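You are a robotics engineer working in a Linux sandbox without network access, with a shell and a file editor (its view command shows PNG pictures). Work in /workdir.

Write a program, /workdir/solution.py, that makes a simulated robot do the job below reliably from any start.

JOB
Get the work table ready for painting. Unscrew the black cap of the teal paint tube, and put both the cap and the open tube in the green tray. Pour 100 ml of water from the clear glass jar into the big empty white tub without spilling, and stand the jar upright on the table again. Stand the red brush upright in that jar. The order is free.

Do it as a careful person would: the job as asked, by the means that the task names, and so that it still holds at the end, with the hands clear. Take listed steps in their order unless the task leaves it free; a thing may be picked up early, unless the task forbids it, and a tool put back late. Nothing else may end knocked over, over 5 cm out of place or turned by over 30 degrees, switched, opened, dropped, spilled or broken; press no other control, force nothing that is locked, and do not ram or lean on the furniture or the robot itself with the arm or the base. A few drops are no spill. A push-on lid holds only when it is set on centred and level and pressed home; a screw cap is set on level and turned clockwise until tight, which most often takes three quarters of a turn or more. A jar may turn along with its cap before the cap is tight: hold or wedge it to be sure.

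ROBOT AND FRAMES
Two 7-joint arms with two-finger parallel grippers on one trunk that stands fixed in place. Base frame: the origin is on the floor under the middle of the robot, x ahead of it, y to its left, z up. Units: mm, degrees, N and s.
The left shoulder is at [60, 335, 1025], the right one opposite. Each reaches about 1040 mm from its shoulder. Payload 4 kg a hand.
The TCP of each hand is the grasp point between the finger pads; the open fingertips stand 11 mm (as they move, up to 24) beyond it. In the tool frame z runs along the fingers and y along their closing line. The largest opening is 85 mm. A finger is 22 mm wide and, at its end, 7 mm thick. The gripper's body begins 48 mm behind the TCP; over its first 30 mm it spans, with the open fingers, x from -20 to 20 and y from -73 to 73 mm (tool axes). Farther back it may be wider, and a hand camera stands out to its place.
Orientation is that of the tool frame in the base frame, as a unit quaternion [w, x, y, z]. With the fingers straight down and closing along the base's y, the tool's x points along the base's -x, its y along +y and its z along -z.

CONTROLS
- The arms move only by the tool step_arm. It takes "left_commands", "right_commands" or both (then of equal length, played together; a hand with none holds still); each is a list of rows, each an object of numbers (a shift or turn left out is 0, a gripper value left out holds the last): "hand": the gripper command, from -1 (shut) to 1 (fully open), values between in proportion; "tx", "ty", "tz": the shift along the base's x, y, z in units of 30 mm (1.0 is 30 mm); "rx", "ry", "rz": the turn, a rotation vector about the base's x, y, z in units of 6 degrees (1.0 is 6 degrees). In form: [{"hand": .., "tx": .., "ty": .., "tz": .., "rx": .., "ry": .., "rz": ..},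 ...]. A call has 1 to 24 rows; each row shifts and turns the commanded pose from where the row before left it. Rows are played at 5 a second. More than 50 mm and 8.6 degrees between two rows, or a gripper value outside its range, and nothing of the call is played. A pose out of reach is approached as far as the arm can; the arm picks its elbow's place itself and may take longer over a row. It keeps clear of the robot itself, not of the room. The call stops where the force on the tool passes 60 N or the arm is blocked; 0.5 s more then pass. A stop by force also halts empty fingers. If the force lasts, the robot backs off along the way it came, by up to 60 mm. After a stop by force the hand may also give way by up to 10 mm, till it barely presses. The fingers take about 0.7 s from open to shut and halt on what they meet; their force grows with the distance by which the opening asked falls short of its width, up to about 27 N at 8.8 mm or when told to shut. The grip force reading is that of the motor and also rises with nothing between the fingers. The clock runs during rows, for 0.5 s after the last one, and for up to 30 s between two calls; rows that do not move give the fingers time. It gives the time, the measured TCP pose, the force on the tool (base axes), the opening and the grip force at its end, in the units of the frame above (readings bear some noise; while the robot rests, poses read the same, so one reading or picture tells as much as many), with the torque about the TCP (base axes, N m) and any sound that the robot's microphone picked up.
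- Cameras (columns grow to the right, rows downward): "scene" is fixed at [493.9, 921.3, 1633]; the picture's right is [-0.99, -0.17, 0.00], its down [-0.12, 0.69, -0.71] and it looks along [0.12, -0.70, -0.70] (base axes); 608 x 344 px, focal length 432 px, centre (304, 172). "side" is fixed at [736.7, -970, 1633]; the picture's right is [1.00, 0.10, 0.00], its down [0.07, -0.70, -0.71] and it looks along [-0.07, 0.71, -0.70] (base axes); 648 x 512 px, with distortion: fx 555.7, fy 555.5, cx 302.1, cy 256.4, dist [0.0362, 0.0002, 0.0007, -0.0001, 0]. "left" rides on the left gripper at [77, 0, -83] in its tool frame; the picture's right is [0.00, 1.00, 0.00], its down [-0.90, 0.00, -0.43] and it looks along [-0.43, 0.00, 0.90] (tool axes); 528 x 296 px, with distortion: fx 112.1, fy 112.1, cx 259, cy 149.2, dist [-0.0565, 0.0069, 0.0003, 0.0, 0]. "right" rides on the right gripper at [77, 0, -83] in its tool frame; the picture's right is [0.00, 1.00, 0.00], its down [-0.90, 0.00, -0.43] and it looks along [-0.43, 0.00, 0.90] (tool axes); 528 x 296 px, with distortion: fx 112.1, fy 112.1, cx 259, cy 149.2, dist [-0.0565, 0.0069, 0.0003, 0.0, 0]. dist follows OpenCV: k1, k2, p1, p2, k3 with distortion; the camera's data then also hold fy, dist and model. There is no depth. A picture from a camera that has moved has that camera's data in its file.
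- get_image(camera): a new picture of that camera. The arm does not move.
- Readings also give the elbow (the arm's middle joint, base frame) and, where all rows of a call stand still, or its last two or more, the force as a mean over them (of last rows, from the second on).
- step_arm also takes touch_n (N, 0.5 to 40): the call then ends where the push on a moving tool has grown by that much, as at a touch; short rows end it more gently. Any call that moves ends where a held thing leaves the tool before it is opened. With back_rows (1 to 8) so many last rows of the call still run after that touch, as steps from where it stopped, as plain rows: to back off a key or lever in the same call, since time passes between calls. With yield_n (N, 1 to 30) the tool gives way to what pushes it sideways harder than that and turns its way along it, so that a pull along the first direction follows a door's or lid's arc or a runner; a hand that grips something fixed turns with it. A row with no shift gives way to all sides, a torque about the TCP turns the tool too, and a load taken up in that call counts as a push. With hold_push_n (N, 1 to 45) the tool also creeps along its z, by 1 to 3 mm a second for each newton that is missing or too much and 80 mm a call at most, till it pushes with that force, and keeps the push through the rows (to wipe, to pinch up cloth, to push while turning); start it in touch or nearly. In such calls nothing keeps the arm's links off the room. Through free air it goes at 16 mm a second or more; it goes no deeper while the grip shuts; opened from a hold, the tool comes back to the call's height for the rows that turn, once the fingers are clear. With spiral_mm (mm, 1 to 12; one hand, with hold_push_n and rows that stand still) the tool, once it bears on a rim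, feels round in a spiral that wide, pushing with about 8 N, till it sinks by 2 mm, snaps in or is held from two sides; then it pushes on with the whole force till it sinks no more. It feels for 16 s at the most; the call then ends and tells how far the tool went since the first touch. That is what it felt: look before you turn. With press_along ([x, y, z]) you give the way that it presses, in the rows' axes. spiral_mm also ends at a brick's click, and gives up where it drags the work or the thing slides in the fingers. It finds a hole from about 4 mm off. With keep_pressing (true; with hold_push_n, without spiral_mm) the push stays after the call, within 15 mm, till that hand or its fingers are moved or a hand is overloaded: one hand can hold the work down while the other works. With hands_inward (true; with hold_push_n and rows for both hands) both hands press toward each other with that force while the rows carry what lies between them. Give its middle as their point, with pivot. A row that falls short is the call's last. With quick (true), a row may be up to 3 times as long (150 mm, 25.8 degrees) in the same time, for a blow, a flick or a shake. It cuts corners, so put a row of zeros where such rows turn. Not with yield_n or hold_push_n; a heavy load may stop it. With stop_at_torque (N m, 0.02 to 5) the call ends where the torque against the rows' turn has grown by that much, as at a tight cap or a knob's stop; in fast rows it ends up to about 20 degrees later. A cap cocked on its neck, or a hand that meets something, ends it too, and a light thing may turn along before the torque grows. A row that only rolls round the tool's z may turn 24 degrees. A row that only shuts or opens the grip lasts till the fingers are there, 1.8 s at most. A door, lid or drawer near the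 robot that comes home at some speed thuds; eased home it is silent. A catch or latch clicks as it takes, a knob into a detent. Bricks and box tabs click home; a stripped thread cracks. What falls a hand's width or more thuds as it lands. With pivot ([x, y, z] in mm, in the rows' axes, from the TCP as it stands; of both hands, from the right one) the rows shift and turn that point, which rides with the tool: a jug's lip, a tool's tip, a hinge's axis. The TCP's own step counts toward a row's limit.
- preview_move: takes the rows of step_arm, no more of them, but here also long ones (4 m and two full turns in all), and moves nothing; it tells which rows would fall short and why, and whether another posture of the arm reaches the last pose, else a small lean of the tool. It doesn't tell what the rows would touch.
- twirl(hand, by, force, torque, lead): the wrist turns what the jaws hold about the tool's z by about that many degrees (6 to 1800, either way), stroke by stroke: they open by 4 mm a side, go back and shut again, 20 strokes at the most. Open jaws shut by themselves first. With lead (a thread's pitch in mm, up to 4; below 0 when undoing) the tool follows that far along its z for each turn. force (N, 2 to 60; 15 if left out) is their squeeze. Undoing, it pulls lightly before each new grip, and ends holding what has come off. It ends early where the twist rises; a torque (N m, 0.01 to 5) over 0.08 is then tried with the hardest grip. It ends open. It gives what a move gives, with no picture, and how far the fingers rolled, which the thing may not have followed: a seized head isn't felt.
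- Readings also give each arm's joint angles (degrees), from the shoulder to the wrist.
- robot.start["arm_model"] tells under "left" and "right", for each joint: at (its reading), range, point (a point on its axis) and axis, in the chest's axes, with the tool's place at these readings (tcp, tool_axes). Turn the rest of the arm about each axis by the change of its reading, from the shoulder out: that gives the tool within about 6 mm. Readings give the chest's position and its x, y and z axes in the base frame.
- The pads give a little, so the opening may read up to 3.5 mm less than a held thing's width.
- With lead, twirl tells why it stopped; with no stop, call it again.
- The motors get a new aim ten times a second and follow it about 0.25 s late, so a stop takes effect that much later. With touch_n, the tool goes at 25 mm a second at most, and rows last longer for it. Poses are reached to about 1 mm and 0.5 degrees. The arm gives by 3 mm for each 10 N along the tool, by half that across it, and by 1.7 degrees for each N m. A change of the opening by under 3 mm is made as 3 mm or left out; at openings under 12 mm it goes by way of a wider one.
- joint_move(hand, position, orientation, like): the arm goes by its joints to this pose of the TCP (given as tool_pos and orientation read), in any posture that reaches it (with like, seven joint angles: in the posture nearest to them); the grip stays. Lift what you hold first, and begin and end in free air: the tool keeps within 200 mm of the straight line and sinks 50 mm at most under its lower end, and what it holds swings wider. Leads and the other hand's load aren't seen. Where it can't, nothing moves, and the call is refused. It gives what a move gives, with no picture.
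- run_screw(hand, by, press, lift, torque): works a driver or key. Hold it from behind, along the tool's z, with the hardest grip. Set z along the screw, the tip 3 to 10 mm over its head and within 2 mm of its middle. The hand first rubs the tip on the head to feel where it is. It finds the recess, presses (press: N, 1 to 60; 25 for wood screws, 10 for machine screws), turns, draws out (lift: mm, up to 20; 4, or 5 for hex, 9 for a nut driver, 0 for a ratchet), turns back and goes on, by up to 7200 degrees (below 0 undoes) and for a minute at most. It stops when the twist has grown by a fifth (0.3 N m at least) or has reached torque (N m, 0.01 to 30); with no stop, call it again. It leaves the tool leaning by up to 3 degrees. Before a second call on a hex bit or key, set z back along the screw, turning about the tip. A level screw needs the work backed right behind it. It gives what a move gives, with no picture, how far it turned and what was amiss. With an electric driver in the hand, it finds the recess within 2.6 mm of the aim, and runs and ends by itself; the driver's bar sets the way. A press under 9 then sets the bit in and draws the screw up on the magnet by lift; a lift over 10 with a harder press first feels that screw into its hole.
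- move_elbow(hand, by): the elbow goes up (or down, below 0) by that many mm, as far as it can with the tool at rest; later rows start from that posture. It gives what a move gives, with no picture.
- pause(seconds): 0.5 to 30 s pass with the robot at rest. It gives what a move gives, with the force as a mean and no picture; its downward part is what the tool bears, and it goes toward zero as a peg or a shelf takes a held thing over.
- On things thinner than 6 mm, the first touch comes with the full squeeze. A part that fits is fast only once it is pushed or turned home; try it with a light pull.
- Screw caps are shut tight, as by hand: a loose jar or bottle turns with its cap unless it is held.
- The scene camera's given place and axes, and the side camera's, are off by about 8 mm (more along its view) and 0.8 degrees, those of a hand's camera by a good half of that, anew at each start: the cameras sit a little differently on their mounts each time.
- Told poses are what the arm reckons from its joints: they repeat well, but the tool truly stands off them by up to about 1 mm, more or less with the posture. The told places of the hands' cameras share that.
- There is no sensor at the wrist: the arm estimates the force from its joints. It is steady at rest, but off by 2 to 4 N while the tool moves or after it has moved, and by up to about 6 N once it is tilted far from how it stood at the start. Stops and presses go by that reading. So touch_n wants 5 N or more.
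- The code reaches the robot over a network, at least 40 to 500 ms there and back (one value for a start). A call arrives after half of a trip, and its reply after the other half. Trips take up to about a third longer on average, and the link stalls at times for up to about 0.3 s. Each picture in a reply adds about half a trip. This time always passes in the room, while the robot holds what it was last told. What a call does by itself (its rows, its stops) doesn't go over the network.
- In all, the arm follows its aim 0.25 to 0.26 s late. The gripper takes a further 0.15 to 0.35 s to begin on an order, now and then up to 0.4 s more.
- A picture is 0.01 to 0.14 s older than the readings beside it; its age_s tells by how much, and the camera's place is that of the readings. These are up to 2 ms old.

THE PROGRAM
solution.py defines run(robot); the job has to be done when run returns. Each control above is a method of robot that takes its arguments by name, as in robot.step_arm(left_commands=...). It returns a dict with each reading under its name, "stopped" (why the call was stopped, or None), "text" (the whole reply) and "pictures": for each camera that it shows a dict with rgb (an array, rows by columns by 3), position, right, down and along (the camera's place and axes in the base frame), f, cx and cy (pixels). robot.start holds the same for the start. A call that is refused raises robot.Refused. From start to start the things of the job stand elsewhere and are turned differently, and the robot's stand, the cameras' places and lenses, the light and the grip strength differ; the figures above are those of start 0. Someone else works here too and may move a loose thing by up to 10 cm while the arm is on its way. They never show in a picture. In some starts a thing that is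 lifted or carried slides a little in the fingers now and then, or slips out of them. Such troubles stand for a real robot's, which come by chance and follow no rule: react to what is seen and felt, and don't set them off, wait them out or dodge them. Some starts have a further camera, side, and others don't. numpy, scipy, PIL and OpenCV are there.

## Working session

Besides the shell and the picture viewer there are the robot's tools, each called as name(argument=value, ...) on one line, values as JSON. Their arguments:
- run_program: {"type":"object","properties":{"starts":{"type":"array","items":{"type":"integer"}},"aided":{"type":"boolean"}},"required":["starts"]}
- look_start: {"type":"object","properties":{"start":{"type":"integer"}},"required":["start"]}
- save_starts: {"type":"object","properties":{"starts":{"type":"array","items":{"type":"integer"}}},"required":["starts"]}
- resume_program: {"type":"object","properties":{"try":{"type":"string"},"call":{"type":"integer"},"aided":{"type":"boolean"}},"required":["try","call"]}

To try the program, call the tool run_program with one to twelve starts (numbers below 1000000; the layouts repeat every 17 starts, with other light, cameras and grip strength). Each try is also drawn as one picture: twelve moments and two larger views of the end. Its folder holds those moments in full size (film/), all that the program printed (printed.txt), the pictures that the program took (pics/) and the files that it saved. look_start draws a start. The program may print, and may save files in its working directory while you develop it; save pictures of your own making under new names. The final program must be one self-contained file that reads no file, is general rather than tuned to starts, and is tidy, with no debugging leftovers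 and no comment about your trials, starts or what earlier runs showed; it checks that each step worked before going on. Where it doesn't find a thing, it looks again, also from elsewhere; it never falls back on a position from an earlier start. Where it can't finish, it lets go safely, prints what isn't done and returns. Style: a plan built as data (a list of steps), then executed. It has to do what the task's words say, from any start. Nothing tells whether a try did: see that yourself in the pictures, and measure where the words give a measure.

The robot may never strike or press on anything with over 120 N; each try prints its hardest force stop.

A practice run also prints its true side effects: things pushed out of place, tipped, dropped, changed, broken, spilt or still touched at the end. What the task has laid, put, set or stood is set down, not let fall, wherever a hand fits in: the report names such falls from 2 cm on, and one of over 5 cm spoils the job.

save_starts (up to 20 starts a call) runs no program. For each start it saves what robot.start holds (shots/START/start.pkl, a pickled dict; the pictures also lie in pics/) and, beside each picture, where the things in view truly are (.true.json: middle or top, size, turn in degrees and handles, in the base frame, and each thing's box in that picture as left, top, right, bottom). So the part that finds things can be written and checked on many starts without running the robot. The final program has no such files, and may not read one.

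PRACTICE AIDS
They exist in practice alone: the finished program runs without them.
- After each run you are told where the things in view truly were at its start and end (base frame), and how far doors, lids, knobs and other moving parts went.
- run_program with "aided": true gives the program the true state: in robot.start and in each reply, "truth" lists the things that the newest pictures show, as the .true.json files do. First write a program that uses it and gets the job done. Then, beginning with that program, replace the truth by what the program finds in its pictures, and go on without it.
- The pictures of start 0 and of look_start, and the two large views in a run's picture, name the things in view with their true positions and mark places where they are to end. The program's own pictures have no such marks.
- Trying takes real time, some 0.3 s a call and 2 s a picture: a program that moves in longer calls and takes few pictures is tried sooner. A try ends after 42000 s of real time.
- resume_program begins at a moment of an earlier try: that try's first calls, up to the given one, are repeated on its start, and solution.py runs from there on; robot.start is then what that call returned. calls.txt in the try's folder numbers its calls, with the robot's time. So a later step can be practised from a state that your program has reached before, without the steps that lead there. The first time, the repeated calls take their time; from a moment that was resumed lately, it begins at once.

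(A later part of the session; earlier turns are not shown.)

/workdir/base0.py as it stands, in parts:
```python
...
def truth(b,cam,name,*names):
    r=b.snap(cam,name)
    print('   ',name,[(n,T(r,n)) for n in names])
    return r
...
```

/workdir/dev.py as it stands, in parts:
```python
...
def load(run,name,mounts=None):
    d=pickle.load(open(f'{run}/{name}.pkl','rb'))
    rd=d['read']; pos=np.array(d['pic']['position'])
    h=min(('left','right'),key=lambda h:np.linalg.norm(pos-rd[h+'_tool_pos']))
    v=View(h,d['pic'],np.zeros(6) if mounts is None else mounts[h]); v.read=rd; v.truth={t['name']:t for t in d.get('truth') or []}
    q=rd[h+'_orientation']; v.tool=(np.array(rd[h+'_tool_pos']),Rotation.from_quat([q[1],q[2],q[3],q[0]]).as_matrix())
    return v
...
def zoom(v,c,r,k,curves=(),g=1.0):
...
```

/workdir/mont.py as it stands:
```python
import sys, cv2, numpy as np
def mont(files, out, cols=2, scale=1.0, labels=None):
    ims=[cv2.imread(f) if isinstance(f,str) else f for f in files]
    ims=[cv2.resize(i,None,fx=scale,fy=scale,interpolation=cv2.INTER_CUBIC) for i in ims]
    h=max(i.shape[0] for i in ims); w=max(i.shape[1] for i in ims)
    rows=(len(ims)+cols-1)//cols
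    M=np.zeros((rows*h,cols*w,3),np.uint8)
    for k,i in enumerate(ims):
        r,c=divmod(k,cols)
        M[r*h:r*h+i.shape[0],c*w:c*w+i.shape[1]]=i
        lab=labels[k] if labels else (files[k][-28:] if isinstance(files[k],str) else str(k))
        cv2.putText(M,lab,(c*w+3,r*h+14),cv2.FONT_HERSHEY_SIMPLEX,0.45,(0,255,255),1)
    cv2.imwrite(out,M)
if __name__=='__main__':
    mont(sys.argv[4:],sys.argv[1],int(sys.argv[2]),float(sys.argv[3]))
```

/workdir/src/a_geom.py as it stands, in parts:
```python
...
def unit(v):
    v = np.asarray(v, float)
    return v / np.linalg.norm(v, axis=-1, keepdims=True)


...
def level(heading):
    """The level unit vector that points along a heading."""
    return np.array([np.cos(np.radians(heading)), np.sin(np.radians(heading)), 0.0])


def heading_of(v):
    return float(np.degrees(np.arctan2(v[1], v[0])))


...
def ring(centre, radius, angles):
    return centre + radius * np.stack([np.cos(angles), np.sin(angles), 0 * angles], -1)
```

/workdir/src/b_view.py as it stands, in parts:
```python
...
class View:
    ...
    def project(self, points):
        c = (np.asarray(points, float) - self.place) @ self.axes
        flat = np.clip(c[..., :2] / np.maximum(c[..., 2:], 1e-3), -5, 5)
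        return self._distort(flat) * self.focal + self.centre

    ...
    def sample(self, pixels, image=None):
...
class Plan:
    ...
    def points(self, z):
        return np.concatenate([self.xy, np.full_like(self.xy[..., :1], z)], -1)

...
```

View /workdir/start0/pics/000_scene.png

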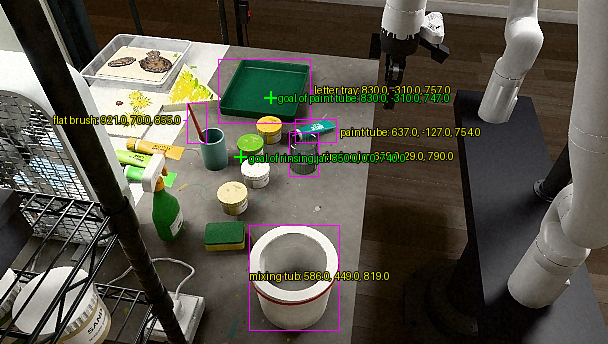

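View /workdir/v/s_0.png

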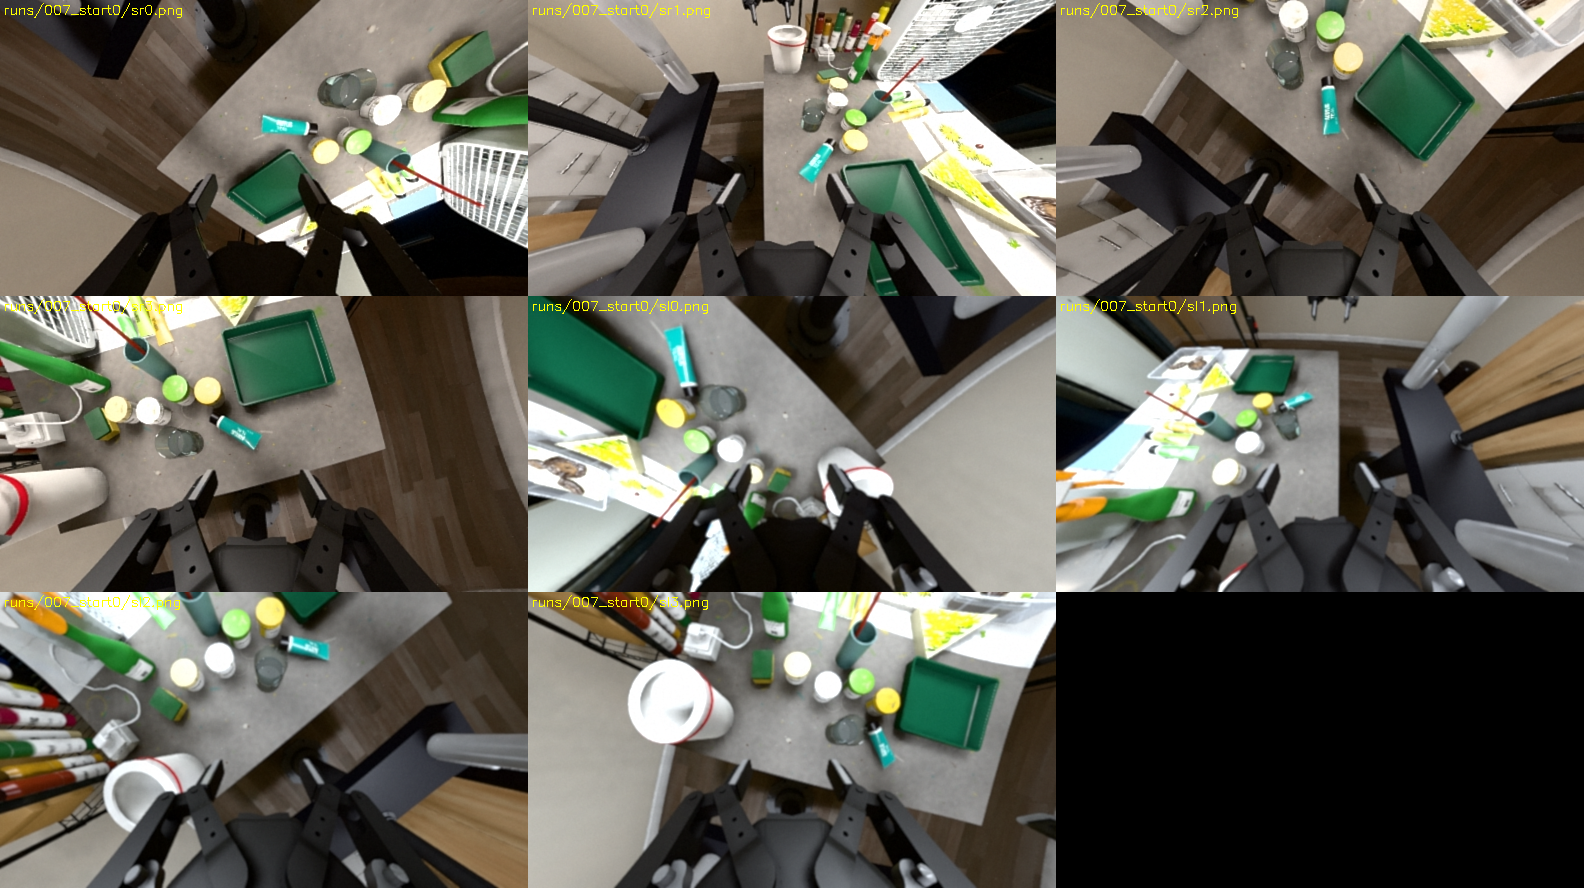

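View /workdir/v/s_21.png

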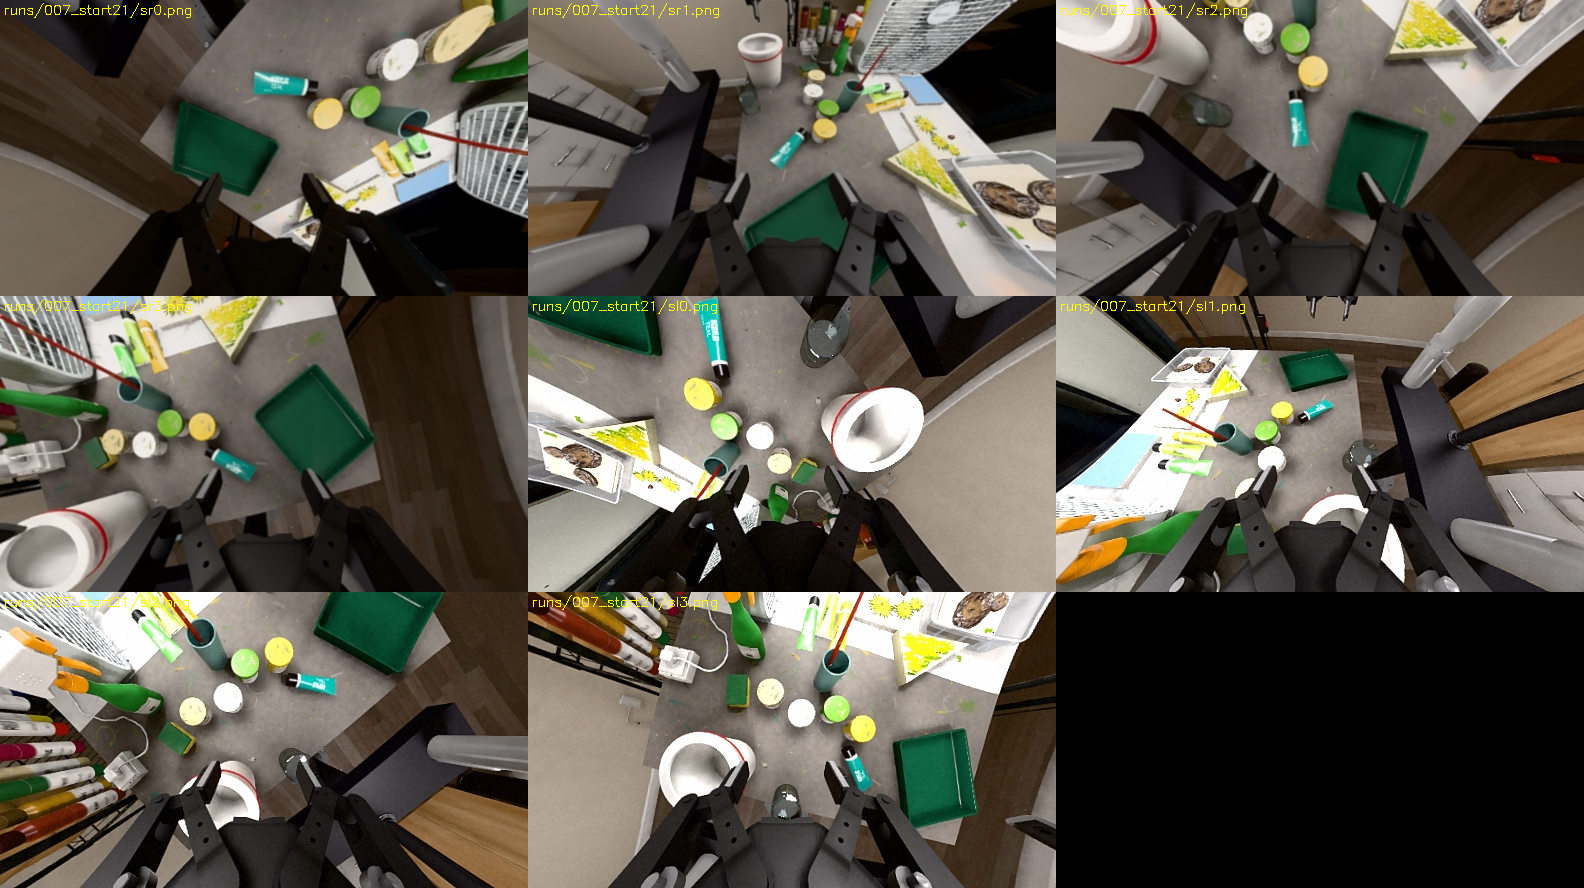

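View /workdir/v/s_30.png

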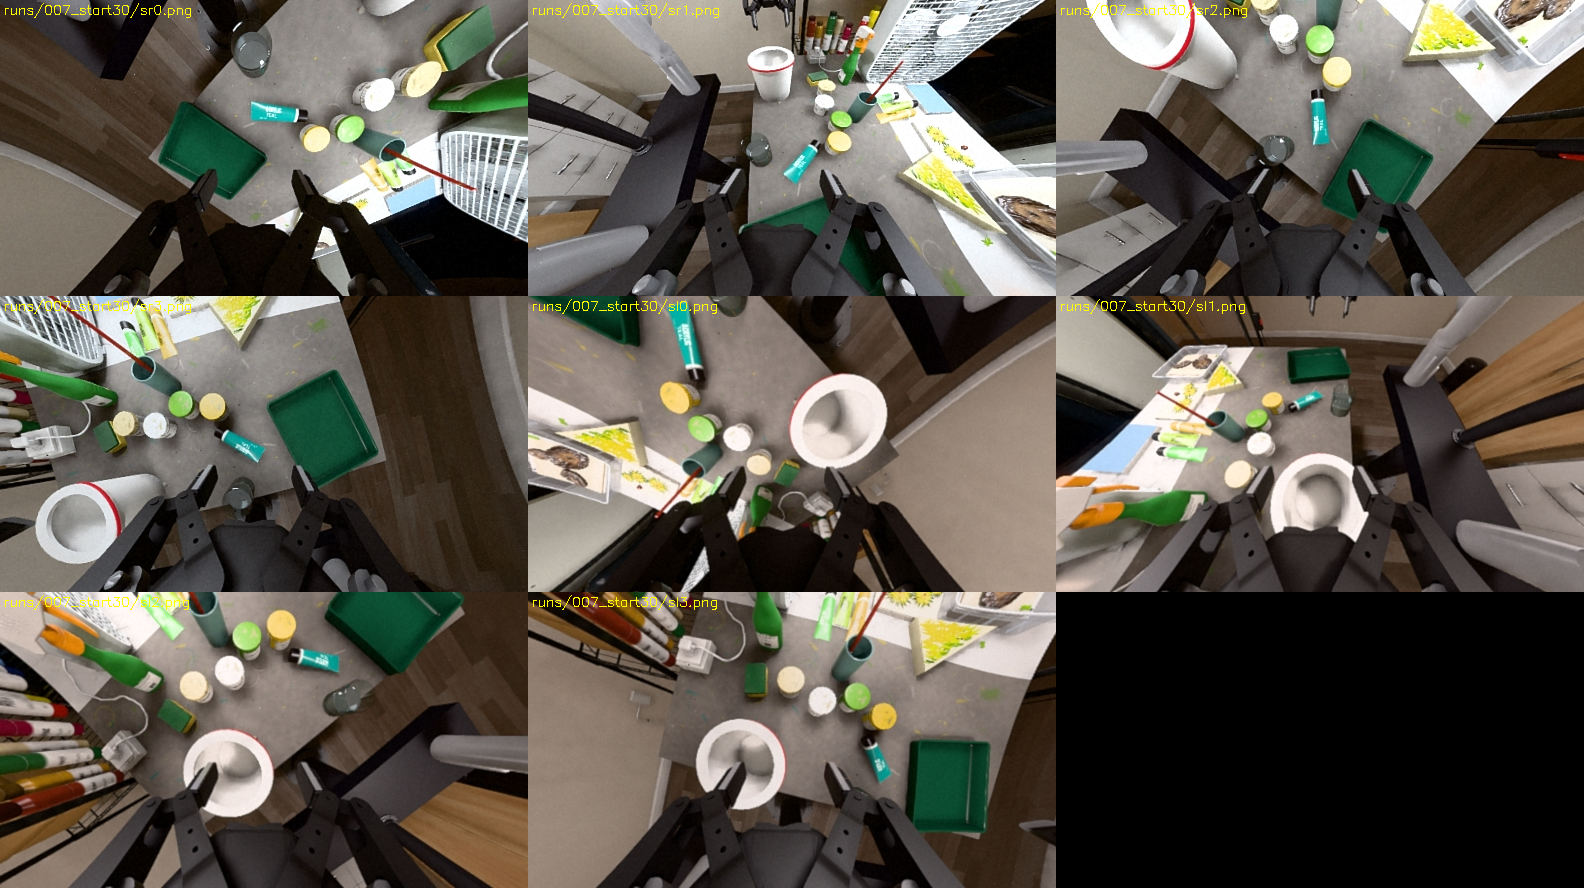

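```bash
cd /workdir && ls runs/006_start0 runs/004_start0 | tr '\n' ' '; cat > t3.py <<'E'
from dev import *
ims=[]
for run in sorted(glob.glob('runs/007*')):
    m=pickle.load(open(run+'/mounts.pk','rb'))
    for n in (0,1,2,3,5,7):
        v=load(run,'jar%d'%n,m); j=np.array(v.truth['rinsing jar']['centre'])
        d=np.linalg.norm(j-v.place); r=int(112*75/d)+6
        im=zoom(v,v.project(j),r,4,g=0.7); ims.append(cv2.resize(im,(260,260),interpolation=cv2.INTER_AREA))
mont(ims,'v/a.png',6)
E
python3 t3.py
```

```text
runs/004_start0: a.pkl a.png b.pkl b.png c.pkl c.png calls.txt d.pkl d.png e.pkl e.png f.pkl f.png film film.png g.pkl g.png h.pkl h.png i.pkl i.png j.pkl j.png k.pkl k.png l.pkl l.png m.pkl m.png pics printed.txt solution.py  runs/006_start0: a.pkl a.png a_r.pkl a_r.png b.pkl b.png c.pkl c.png calls.txt d.pkl d.png e.pkl e.png e_r.pkl e_r.png f40.pkl f40.png f40_r.pkl f40_r.png f45.pkl f45.png f45_r.pkl f45_r.png f50.pkl f50.png f50_r.pkl f50_r.png f55.pkl f55.png f55_r.pkl f55_r.png film film.png g.pkl g.png g_r.pkl g_r.png g_s.pkl g_s.png h.pkl h.png h_r.pkl h_r.png h_s.pkl h_s.png i.pkl i.png i_r.pkl i_r.png j.pkl j.png pics printed.txt solution.py 
```

View /workdir/v/a.png

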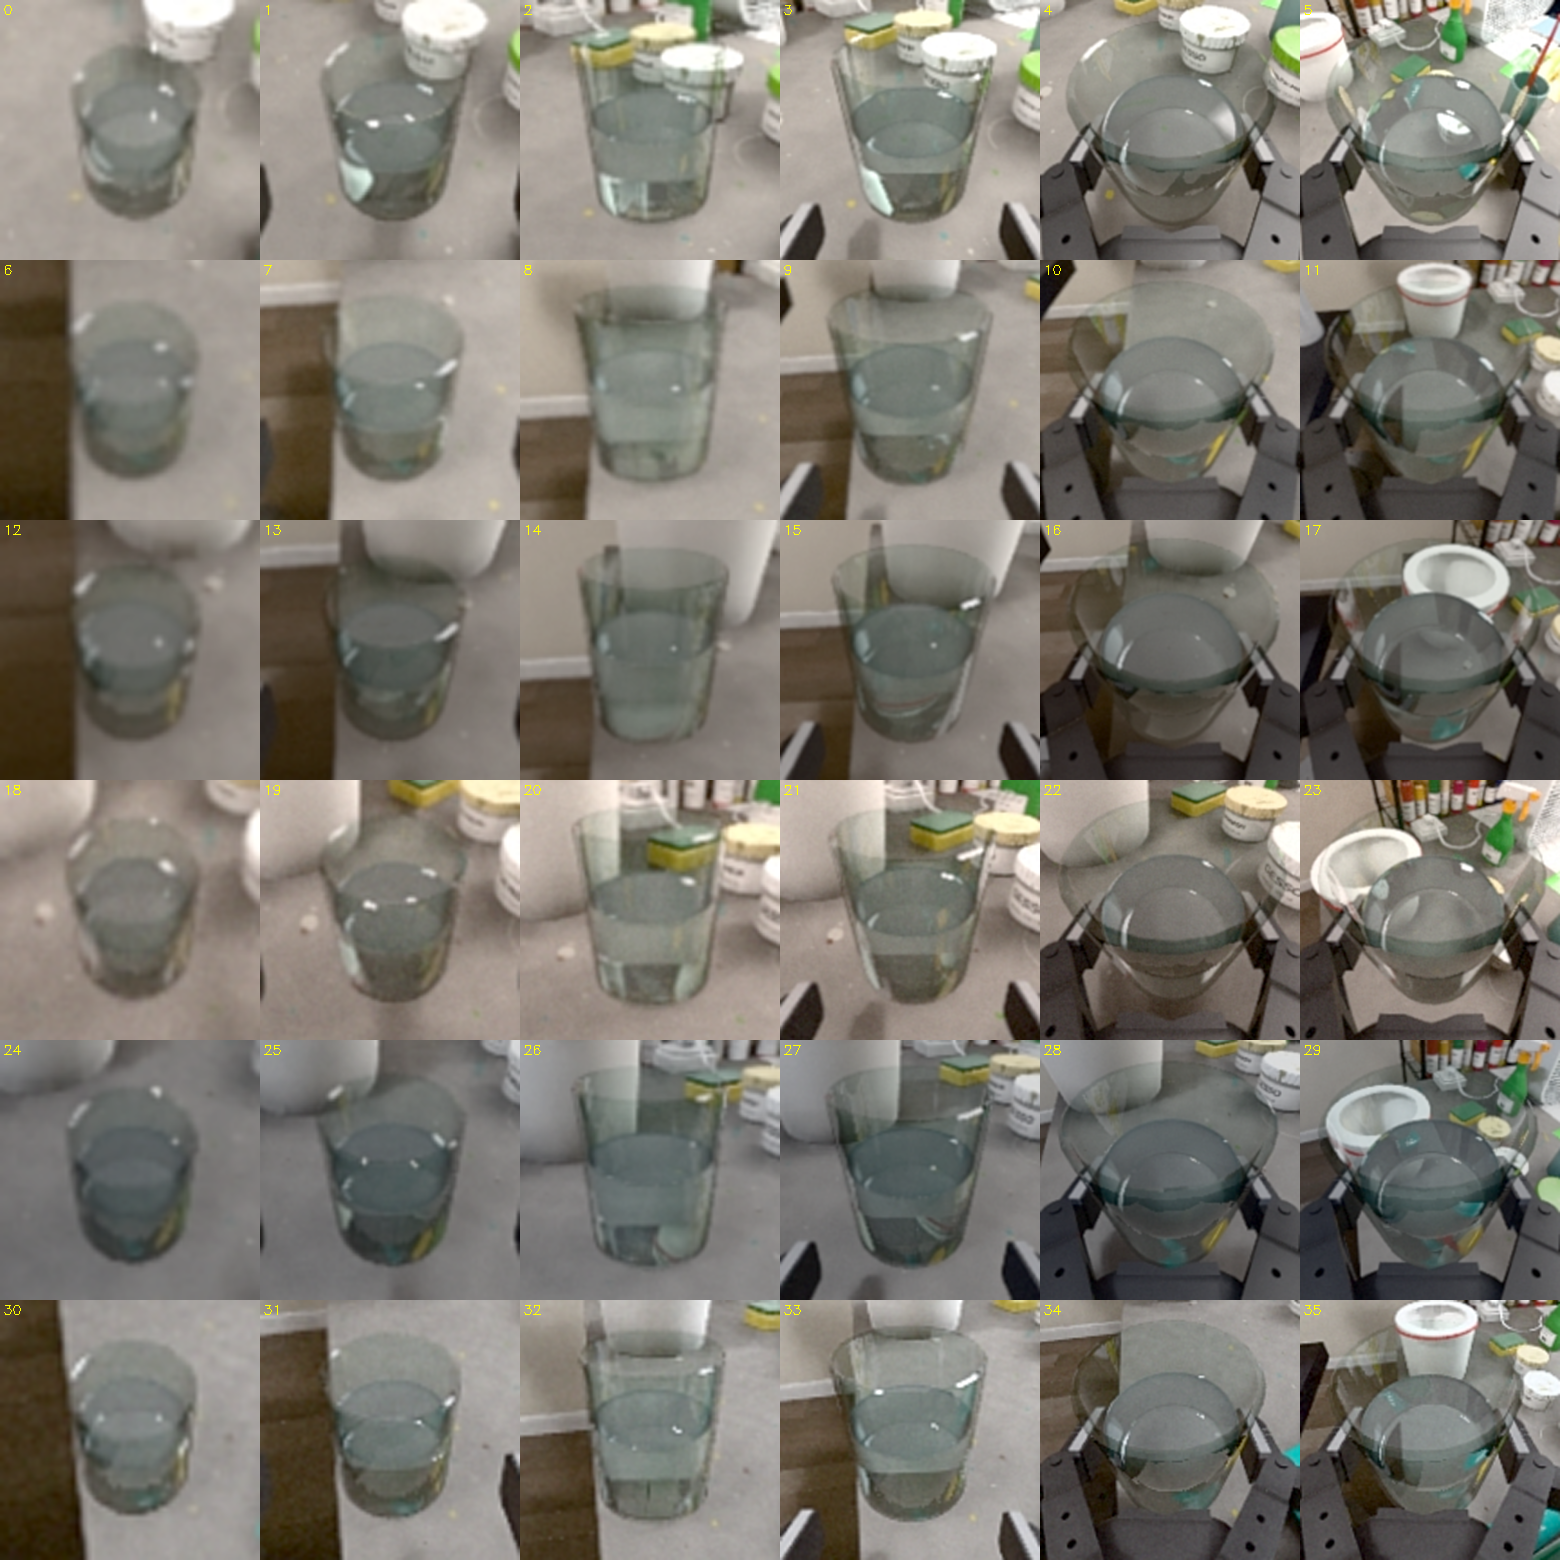

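```bash
cd /workdir && cat > t3.py <<'E'
from dev import *
ims=[]
A=np.linspace(0,2*np.pi,40)
for run in sorted(glob.glob('runs/007*'))[:6:2]:
    m=pickle.load(open(run+'/mounts.pk','rb'))
    for n in (3,5):
        v=load(run,'jar%d'%n,m); j=np.array(v.truth['rinsing jar']['centre'])
        d=np.linalg.norm(j-v.place); r=int(112*75/d)+6
        c=v.project(j)
        im=zoom(v,c,r,4,g=0.7,curves=[v.project(ring(j+[0,0,50],39.5,A)),v.project(ring(j-[0,0,50],39.5,A))]); ims.append(cv2.resize(im,(390,390),interpolation=cv2.INTER_AREA))
        L=np.log(cv2.GaussianBlur(v.rgb,(0,0),0.8)+8)
        for f in (L[...,2]-L[...,0],L[...,1]-L[...,0],L[...,1]-L[...,2]):
            x,y=c.astype(int); f=f[y-r:y+r,x-r:x+r]; f=np.clip((f-np.median(f))*600+128,0,255).astype(np.uint8)
            ims.append(cv2.cvtColor(cv2.resize(f,(390,390),interpolation=cv2.INTER_CUBIC),cv2.COLOR_GRAY2BGR))
mont(ims,'v/a.png',4,0.8)
E
python3 t3.py
```

```text
(no output)
```

View /workdir/v/a.png

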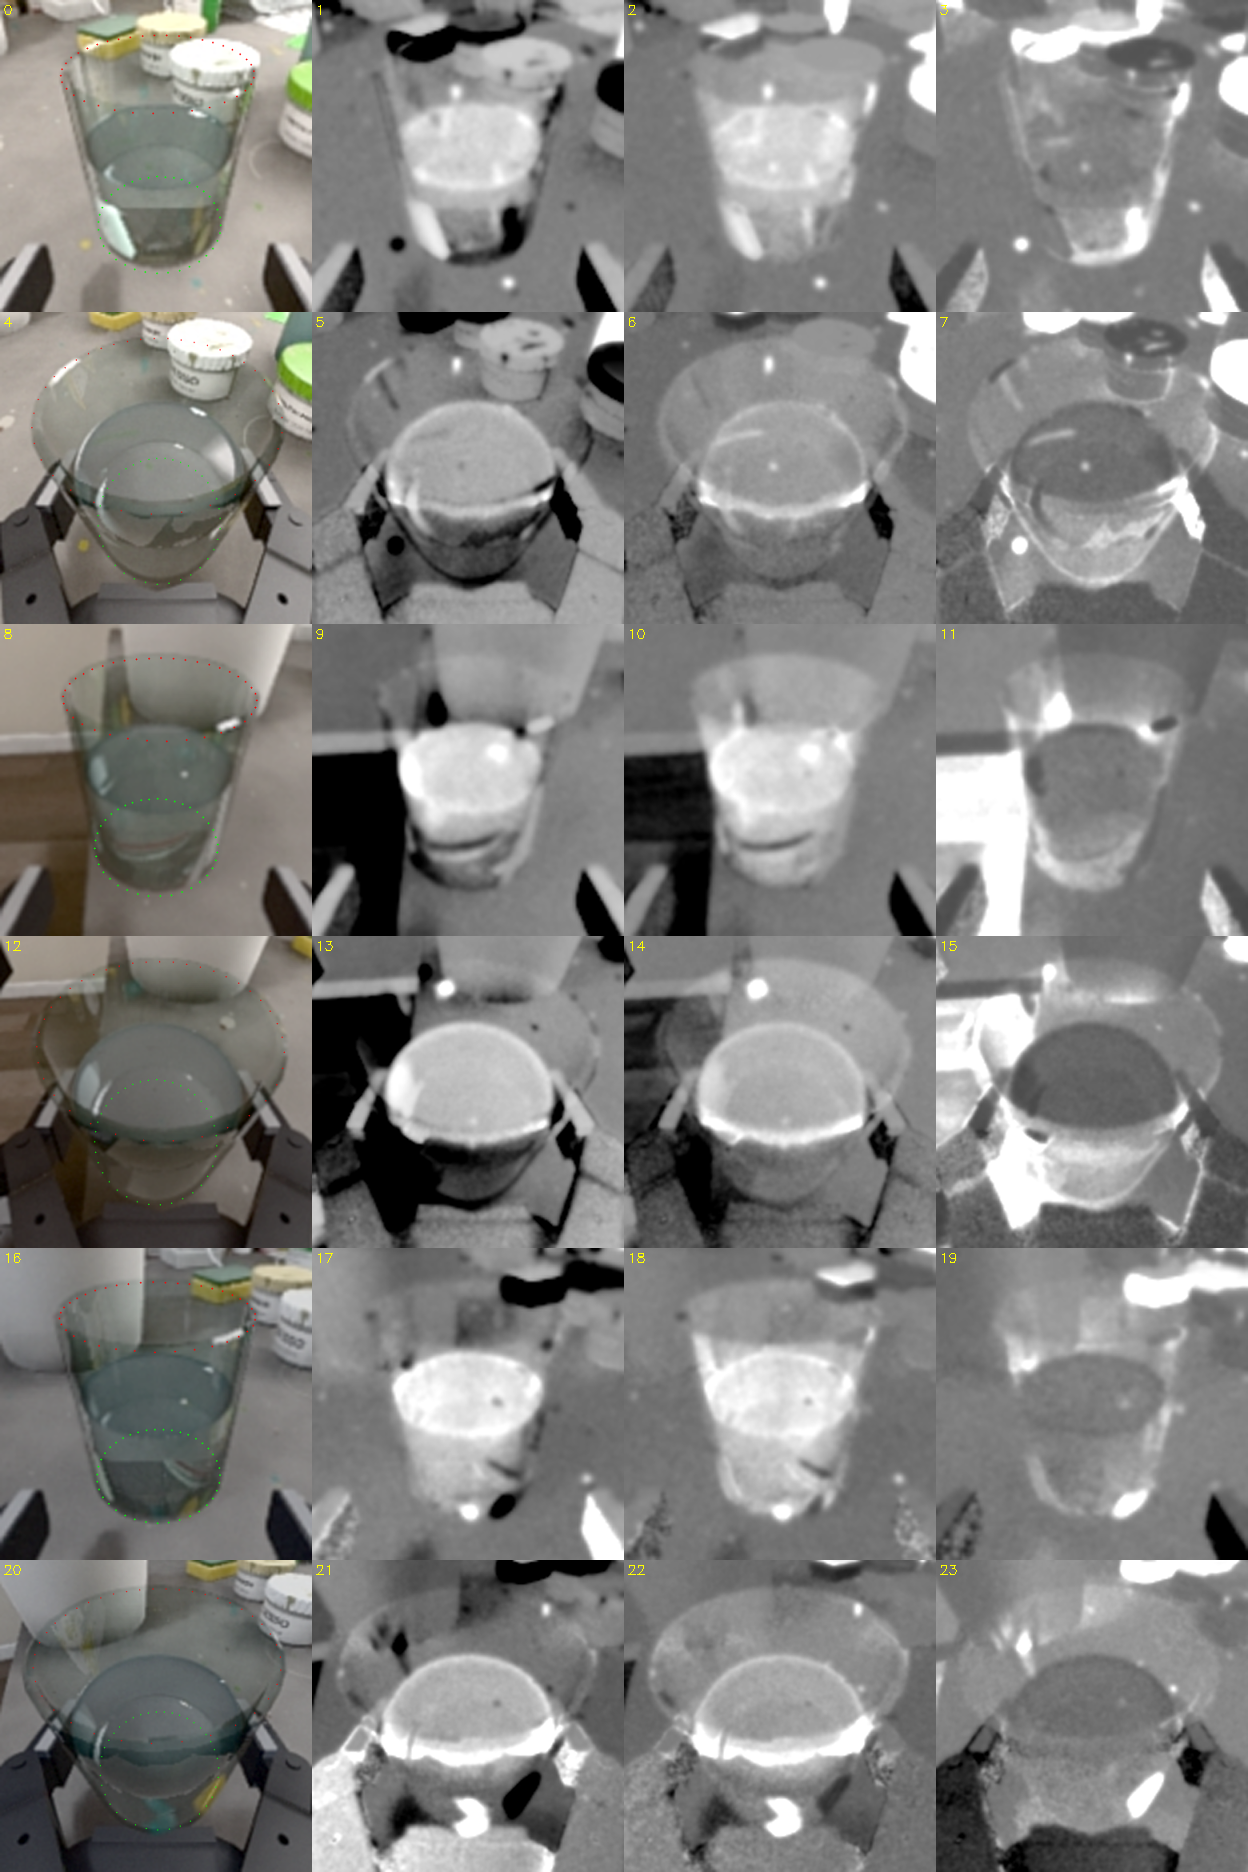

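```bash
cd /workdir && cat runs/006_start0/printed.txt | cut -c1-220 | tail -42; tail -45 runs/006_start0/solution.py; cd runs/006_start0; python3 ../../mont.py ../../v/a.png 3 1.0 a_r.png e_r.png f40_r.png f45_r.png f50_r.png f55_r.png g_r.png h_r.png i_r.png f45.png f50.png f55.png g.png h.png j.png
```

```text
show right [559.6, 129.7, 1028.1] F [-2.5, -0.3, -5.2] w 77.2 g 26.7 q [  40   34   15  114 -138   53  151] 
[540.   206.33 973.73]
l left [540.3, 267.1, 1034.3] F [-1.5, 0.1, 1.8] w 54.8 g 0.1 q [  8  33  40  84 -54  96 128] 
    a [('rinsing jar', {'centre': [563.0, 133.0, 1027.0], 'yaw': 138.0, 'tilt': 1})]
    a_r []
l left [545.0, 209.3, 1000.4] F [-2.0, -2.1, 1.4] w 54.8 g 0.0 q [-13  50  13  92 -73 103 146] 
    b [('rinsing jar', {'centre': [563.0, 133.0, 1027.0], 'yaw': 138.0, 'tilt': 1})]
    c [('rinsing jar', {'centre': [563.0, 134.0, 1089.0], 'yaw': 138.0, 'tilt': 0})]
l left [328.8, 520.3, 1101.0] F [1.7, -1.7, 1.6] w 54.8 g 0.0 q [-59  -1  21 119 -50  80 118] 
r right [600.7, 381.5, 1031.6] F [-3.1, -0.3, -4.9] w 77.2 g 27.0 q [  55   53   12   71 -143   24  140] 
0 right [630.0, 418.2, 984.4] F [-3.1, 0.0, -3.8] w 77.2 g 27.1 q [  53   62    9   58 -140   20  138] 
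    d [('rinsing jar', {'centre': [633.0, 422.0, 982.0], 'yaw': 138.0, 'tilt': 1})]
30 right [646.4, 409.6, 968.9] F [-2.7, 0.6, -4.0] w 77.2 g 26.9 q [  69   69   44   60 -155   26  149] 
    e [('rinsing jar', {'centre': [650.0, 413.0, 967.0], 'yaw': 137.0, 'tilt': 31})]
    e_r []
40 right [648.6, 408.2, 965.6] F [-1.9, 0.1, -5.1] w 77.2 g 27.4 q [  74   75   59   61 -160   28  148] 
    f40 [('rinsing jar', {'centre': [652.0, 411.0, 964.0], 'yaw': 134.0, 'tilt': 40})]
    f40_r []
[-2.03, 0.13, -5.16] chest axes: [[1.0, 0.0, -0.0001], [0.0, 1.0, -0.0001], [0.0001, 0.0001, 1.0]]
45 right [649.1, 406.4, 970.8] F [-3.9, 0.4, -5.4] w 77.2 g 26.6 q [  76   77   65   62 -162   28  148] 
    f45 [('rinsing jar', {'centre': [653.0, 410.0, 970.0], 'yaw': 133.0, 'tilt': 45})]
    f45_r []
[-3.97, 0.45, -5.31] chest axes: [[1.0, 0.0, -0.0001], [0.0, 1.0, -0.0001], [0.0001, 0.0001, 1.0]]
50 right [650.4, 407.5, 976.8] F [-3.3, 1.0, -4.5] w 77.2 g 26.6 q [  77   80   71   61 -162   28  146] 
    f50 [('rinsing jar', {'centre': [654.0, 411.0, 976.0], 'yaw': 132.0, 'tilt': 50})]
    f50_r []
[-3.25, 0.87, -4.61] chest axes: [[1.0, 0.0, -0.0001], [0.0, 1.0, -0.0001], [0.0001, 0.0001, 1.0]]
55 right [650.2, 407.9, 980.9] F [-3.0, 1.0, -4.3] w 77.2 g 26.4 q [  79   82   77   61 -163   28  146] 
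    f55 [('rinsing jar', {'centre': [654.0, 411.0, 980.0], 'yaw': 130.0, 'tilt': 55})]
    f55_r []
[-2.64, 1.01, -4.14] chest axes: [[1.0, 0.0, -0.0001], [0.0, 1.0, -0.0001], [0.0001, 0.0001, 1.0]]
    g [('rinsing jar', {'centre': [654.0, 411.0, 980.0], 'yaw': 130.0, 'tilt': 55})]
    g_r []
    g_s []
    h [('rinsing jar', {'centre': [631.0, 423.0, 982.0], 'yaw': 138.0, 'tilt': 0})]
    h_r []
    h_s []
    i [('rinsing jar', {'centre': [563.0, 135.0, 1030.0], 'yaw': 138.0, 'tilt': 0})]
    i_r []
    j [('rinsing jar', {'centre': [564.0, 133.0, 1088.0], 'yaw': 138.0, 'tilt': 0})]
        if t['name']==name: return {k:v for k,v in t.items() if k in('centre','yaw','tilt')}
def grip(b,h,w,n=1):
    b.last=b.r.step_arm(**{h+'_commands':[dict(hand=float(np.clip(w/42.5-1,-1,1)))]*n}); b.show('grip %g'%w,h)
def truth(b,cam,name,*names):
    r=b.snap(cam,name)
    print('   ',name,[(n,T(r,n)) for n in names])
    return r
def _show(s,tag,h):
    l=s.last
    print(tag,h,l[h+'_tool_pos'],'F',l[h+'_ft_force'],'w',l[h+'_gripper_width'],'g',l[h+'_grasp_force'],'q',np.round(l[h+'_joint angles']).astype(int),l['stopped'] or '')
Bot.show=_show
CAM_P=np.array([77,0,-83.]); CAM_R=np.array([[0,1,0],[-0.9026,0,-0.4305],[-0.4305,0,0.9026]]).T
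def cam_pose(eye,heading,down):
    """tool pose that puts the camera at eye, looking along heading, 'down' degrees below level"""
    R=hand_R(heading,90-down+25.5); return np.array(eye,float)-R@CAM_P,R
def run(robot):
    b=Bot(robot); b.last=robot.pause(seconds=0.5)
    R=hand_R(60,75); f=unit([R[0,2],R[1,2],0]); side=np.cross([0,0,1],f)
    J=np.array([560,130,1030.])
    b.move('right',J,R,v=10); b.show('show','right')
    p,RL=cam_pose([540,290,1050],-90,25); print(p)
    b.move('left',p+[0,60,60],hand_R(-90,40)); b.move('left',p,RL) if 0 else None
    b.show('l','left'); truth(b,'left','a','rinsing jar'); truth(b,'right','a_r')
    b.move('left',[545,210,1000],hand_R(-90,80)); b.show('l','left'); truth(b,'left','b','rinsing jar')
    b.move('left',[545,230,950],hand_R(-90,100)) if 0 else None
    b.move('right',J+[0,0,60],R,v=10); truth(b,'left','c','rinsing jar')
    b.move('left',[400,400,1150],hand_R(-90,60)); b.move('left',[330,520,1100],hand_R(-20,50)); b.show('l','left')
    tub=np.array([586,449,898.])
    b.move('right',[600,380,1030],R,v=10); b.show('r','right')
    jc=4*f
    lip_t=R.T@(jc+38*side+[0,0,48])
    def pose(th,h):
        Rt=rot(f,-th)@R
        lip=tub-15*side+[0,0,h]
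        return lip-Rt@lip_t,Rt
    b.move('right',*pose(0,135),v=8); b.show('0','right'); truth(b,'left','d','rinsing jar')
    b.move('right',*pose(15,115),v=8,w=3); b.move('right',*pose(30,95),v=8,w=3); b.show('30','right'); truth(b,'left','e','rinsing jar'); truth(b,'right','e_r')
    for th in(40,45,50,55):
        b.move('right',*pose(th,80),v=8,w=0.5); b.show(str(th),'right'); truth(b,'left','f%d'%th,'rinsing jar'); truth(b,'right','f%d_r'%th)
        b.last=robot.pause(seconds=3); print(b.last['right_mean force'],b.last['text'].split('\n')[-1])
    truth(b,'left','g','rinsing jar'); truth(b,'right','g_r'); truth(b,'scene','g_s')
    b.move('right',*pose(30,95),v=8,w=3); b.move('right',*pose(0,135),v=8,w=3); truth(b,'left','h','rinsing jar'); truth(b,'right','h_r'); truth(b,'scene','h_s')
    b.move('right',J,R,v=10); 
    b.move('left',[400,400,1150],hand_R(-90,60)); b.move('left',[545,210,1000],hand_R(-90,80)); truth(b,'left','i','rinsing jar'); truth(b,'right','i_r')
    b.move('right',J+[0,0,60],R,v=10); truth(b,'left','j','rinsing jar')
```

View /workdir/v/a.png

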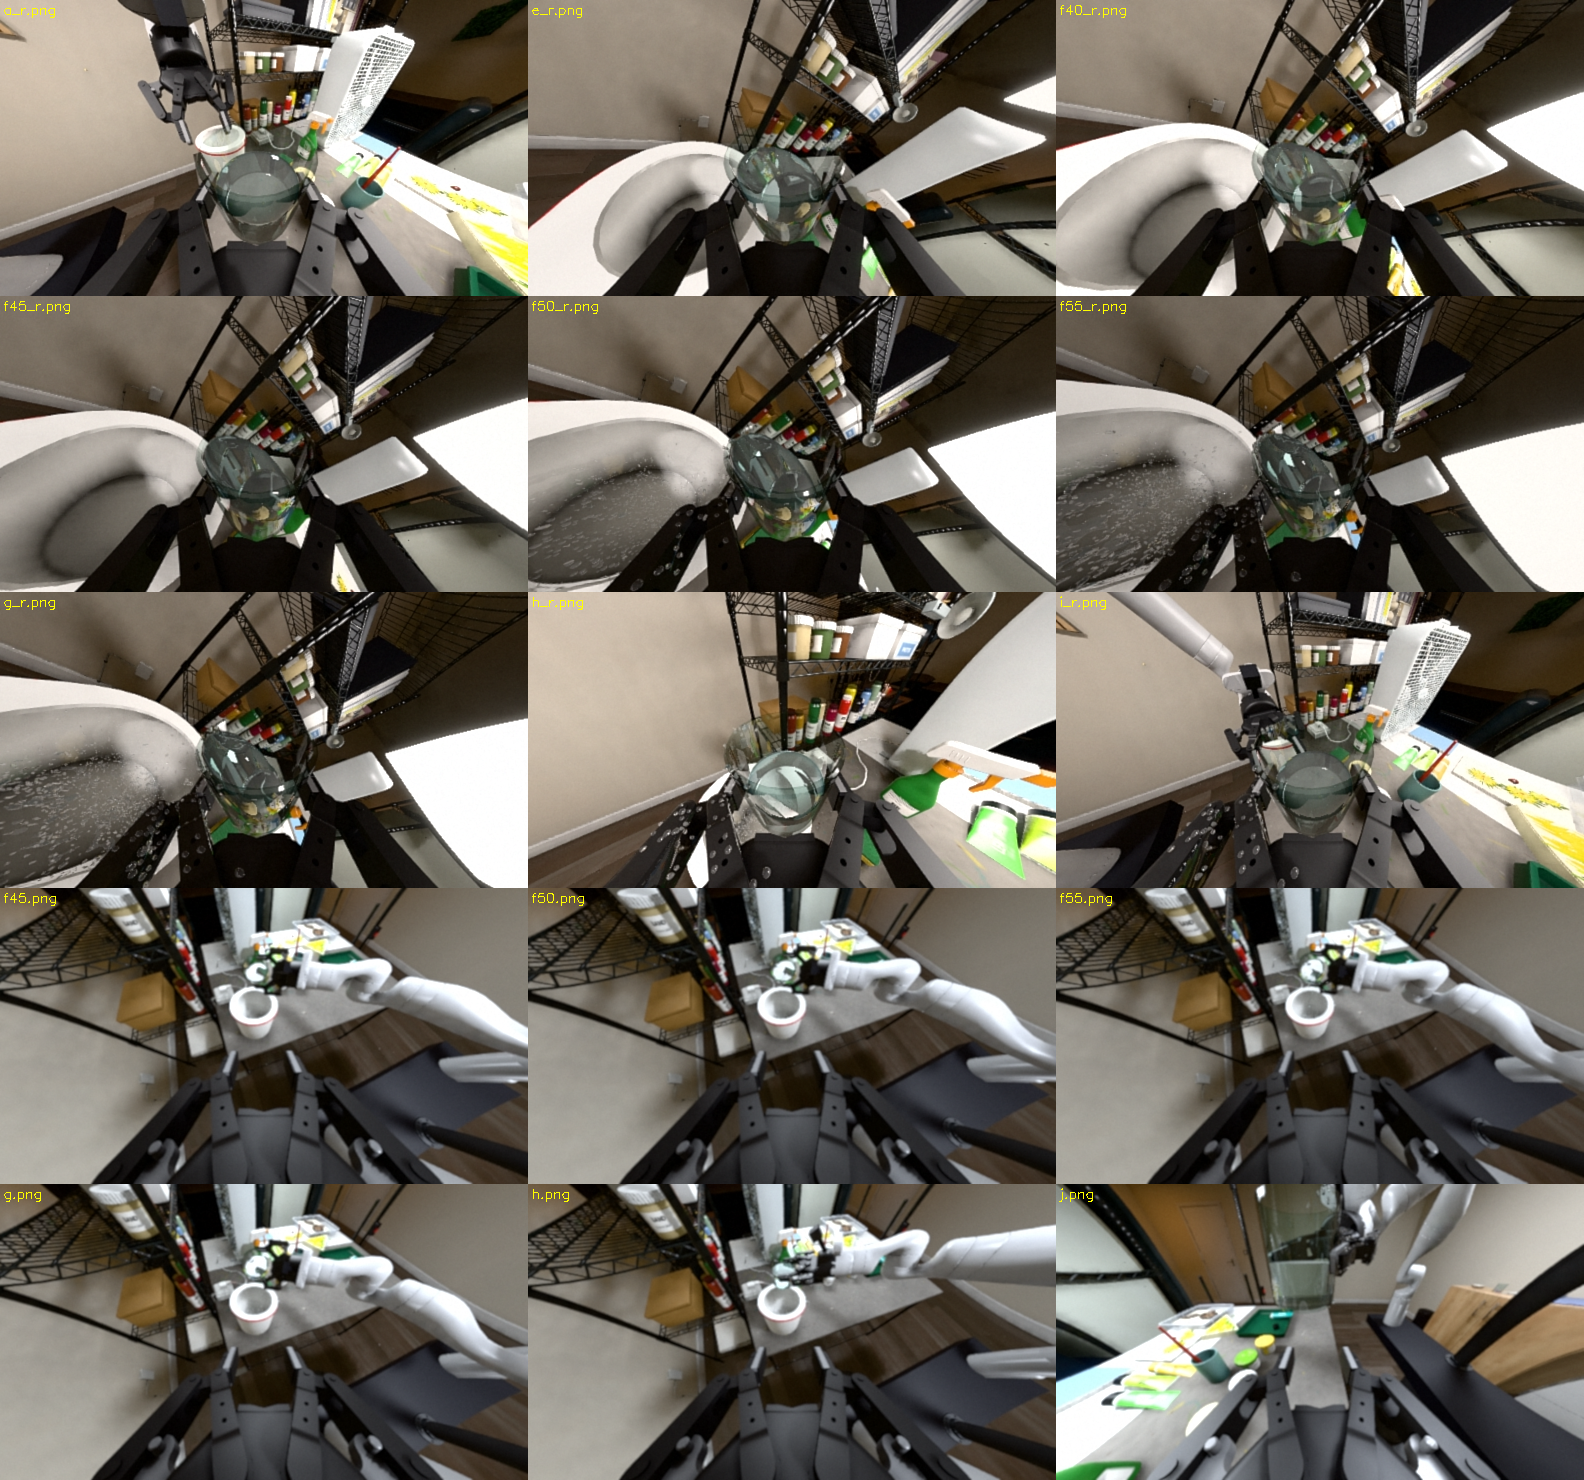

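```bash
cd /workdir && cat > src/c_fit.py <<'E'


# ---------------------------------------------------------------- fitting outlines

def climb(score, start, reach, rounds=9):
    """The best numbers near start, for a score that rates many guesses at once; and their score."""
    best, reach = np.array(start, float), np.array(reach, float)
    counts = [1 if r == 0 else 5 if len(best) < 5 else 3 for r in reach]
    grid = np.stack(np.meshgrid(*[np.linspace(-1, 1, n) for n in counts]), -1).reshape(-1, len(best))
    for _ in range(rounds):
        guesses = best + grid * reach
        scores = score(guesses)
        best, reach = guesses[scores.argmax()], reach * 0.6
    return best, float(scores.max())


def rise(view, image, curves, gap=1.3):
    """By how much an image is higher inside closed curves than outside, at each of their points."""
    pixels = view.project(curves)
    along = np.roll(pixels, -1, -2) - np.roll(pixels, 1, -2)
    across = unit(along[..., ::-1] * [1, -1] + 1e-9)
    across *= np.sign((across * (pixels - pixels.mean(-2, keepdims=True))).sum((-1, -2), keepdims=True))
    return view.sample(pixels - gap * across, image) - view.sample(pixels + gap * across, image), pixels
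E
cat > t3.py <<'E'
from dev import *
A=np.linspace(0,2*np.pi,72,endpoint=False)
def blue(v):
    L=np.log(cv2.GaussianBlur(v.rgb,(0,0),0.7)+8); return L[...,2]-L[...,0]
def fit(vs,p0,reach):
    ims=[blue(v) for v in vs]
    def sc(g):
        c=ring(g[:,None,:3],g[:,None,3:],A)
        return np.mean([np.tanh(rise(v,im,c)[0]/0.15).mean(1) for v,im in zip(vs,ims)],0)
    return climb(sc,p0,reach,12)
ims=[]
for run in sorted(glob.glob('runs/007*')):
    m=pickle.load(open(run+'/mounts.pk','rb'))
    vs=[load(run,'jar%d'%n,m) for n in range(6)]; j=np.array(vs[0].truth['rinsing jar']['centre'])
    p,s=fit(vs[:4],[j[0],j[1],800,36],[4,4,12,2]); print(run,p-np.r_[j[:2],740,0],s)
    for k in (1,2,3,4,5):
        q,s=fit([vs[k]],np.r_[p[:3],36.5],[3,3,3,0]); print('     ',k,q-np.r_[vs[k].truth['rinsing jar']['centre'][:2],740,0],s)
    v=vs[5]; ims.append(zoom(v,v.project(q[:3]),70,3,[v.project(ring(q[:3],q[3],A))],0.7))
m=pickle.load(open('runs/007_start0/mounts.pk','rb'))
for n in('a_r','h_r','i_r'):
    v=load('runs/006_start0',n,m); p,R=v.tool; f=level(heading_of(R[:,2]))
    for z in(-5,10):
        q,s=fit([v],np.r_[p+4*f+[0,0,z],36.5],[4,4,8,0]); print(n,(q[:3]-p)@f,(q[:3]-p)@np.cross(UP,f),q[2]-p[2],s)
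    ims.append(zoom(v,v.project(q[:3]),70,3,[v.project(ring(q[:3],q[3],A))],0.7))
mont(ims,'v/a.png',3)
E
python3 t3.py
```

```text
runs/007_start0 [ 1.35  2.41 61.12 37.07] 0.3498798906803131
      1 [-3.11 -2.62 68.14 36.5 ] 0.33272823691368103
      2 [-1.31 -4.9  65.26 36.5 ] 0.29724499583244324
      3 [ 1.16  1.5  61.53 36.5 ] 0.4053548276424408
      4 [-0.86 -2.21 65.56 36.5 ] 0.47059959173202515
      5 [-1.43 -2.33 65.29 36.5 ] 0.4378548860549927
runs/007_start20 [-2.61 -1.57 64.48 36.41] 0.42022252082824707
      1 [-5.22 -5.99 68.86 36.5 ] 0.5042453408241272
      2 [-1.75  2.67 62.68 36.5 ] 0.29564574360847473
      3 [-2.71 -0.43 63.42 36.5 ] 0.4534136950969696
      4 [-1.62 -1.79 65.59 36.5 ] 0.5173498392105103
      5 [-1.19 -1.56 64.92 36.5 ] 0.49640777707099915
runs/007_start21 [-1.15  0.08 64.2  36.5 ] 0.5422809720039368
      1 [-2.89 -0.03 65.73 36.5 ] 0.5826960206031799
      2 [ 0.    0.45 64.03 36.5 ] 0.4136299192905426
      3 [-1.55 -0.57 64.39 36.5 ] 0.6110537648200989
      4 [-0.13  0.5  64.43 36.5 ] 0.5505663156509399
      5 [-0.19  0.92 64.1  36.5 ] 0.5375092029571533
runs/007_start23 [ 0.55  0.84 63.13 35.71] 0.4077305197715759
      1 [ 1.91  3.67 59.24 36.5 ] 0.3968452215194702
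      2 [ 3.32  7.31 60.12 36.5 ] 0.4521949589252472
      3 [ 1.12 -3.47 65.12 36.5 ] 0.44652026891708374
      4 [-0.9  -2.75 65.42 36.5 ] 0.5241037607192993
      5 [-0.37 -2.23 64.24 36.5 ] 0.4842822849750519
runs/007_start27 [-2.29 -4.09 65.09 36.48] 0.5603864789009094
      1 [-2.51 -4.94 65.82 36.5 ] 0.5558115839958191
      2 [-3.79 -6.82 65.96 36.5 ] 0.49309852719306946
      3 [-2.09 -3.2  64.64 36.5 ] 0.6550309658050537
      4 [-2.8  -5.73 66.44 36.5 ] 0.5188271999359131
      5 [-2.71 -4.85 65.92 36.5 ] 0.5287282466888428
runs/007_start30 [-1.29  1.39 62.88 37.16] 0.5241488218307495
      1 [-2.87 -2.72 67.42 36.5 ] 0.6110488176345825
      2 [-0.45 -1.31 64.24 36.5 ] 0.42793622612953186
      3 [-2.16 -0.89 64.96 36.5 ] 0.5530583262443542
      4 [-1.3   0.35 65.09 36.5 ] 0.5480554103851318
      5 [-0.52  0.25 64.56 36.5 ] 0.55686354637146
a_r 5.649276310900127 -1.1084428412262164 12.066071654400275 0.5323365926742554
a_r 5.682315165521246 -1.098762933380667 11.972473856000079 0.5323532819747925
h_r 3.6480257602268944 -0.9797362923080808 1.3999999999999773 0.5839924812316895
h_r 4.438099130515476 -1.6578314143618713 1.0996904345599887 0.583985447883606
i_r 5.938870508668163 -1.2438756607429058 -1.2239488000000165 0.4507889151573181
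i_r 5.939742418979128 -1.292296345725245 -1.1683283353600018 0.4509453773498535
```

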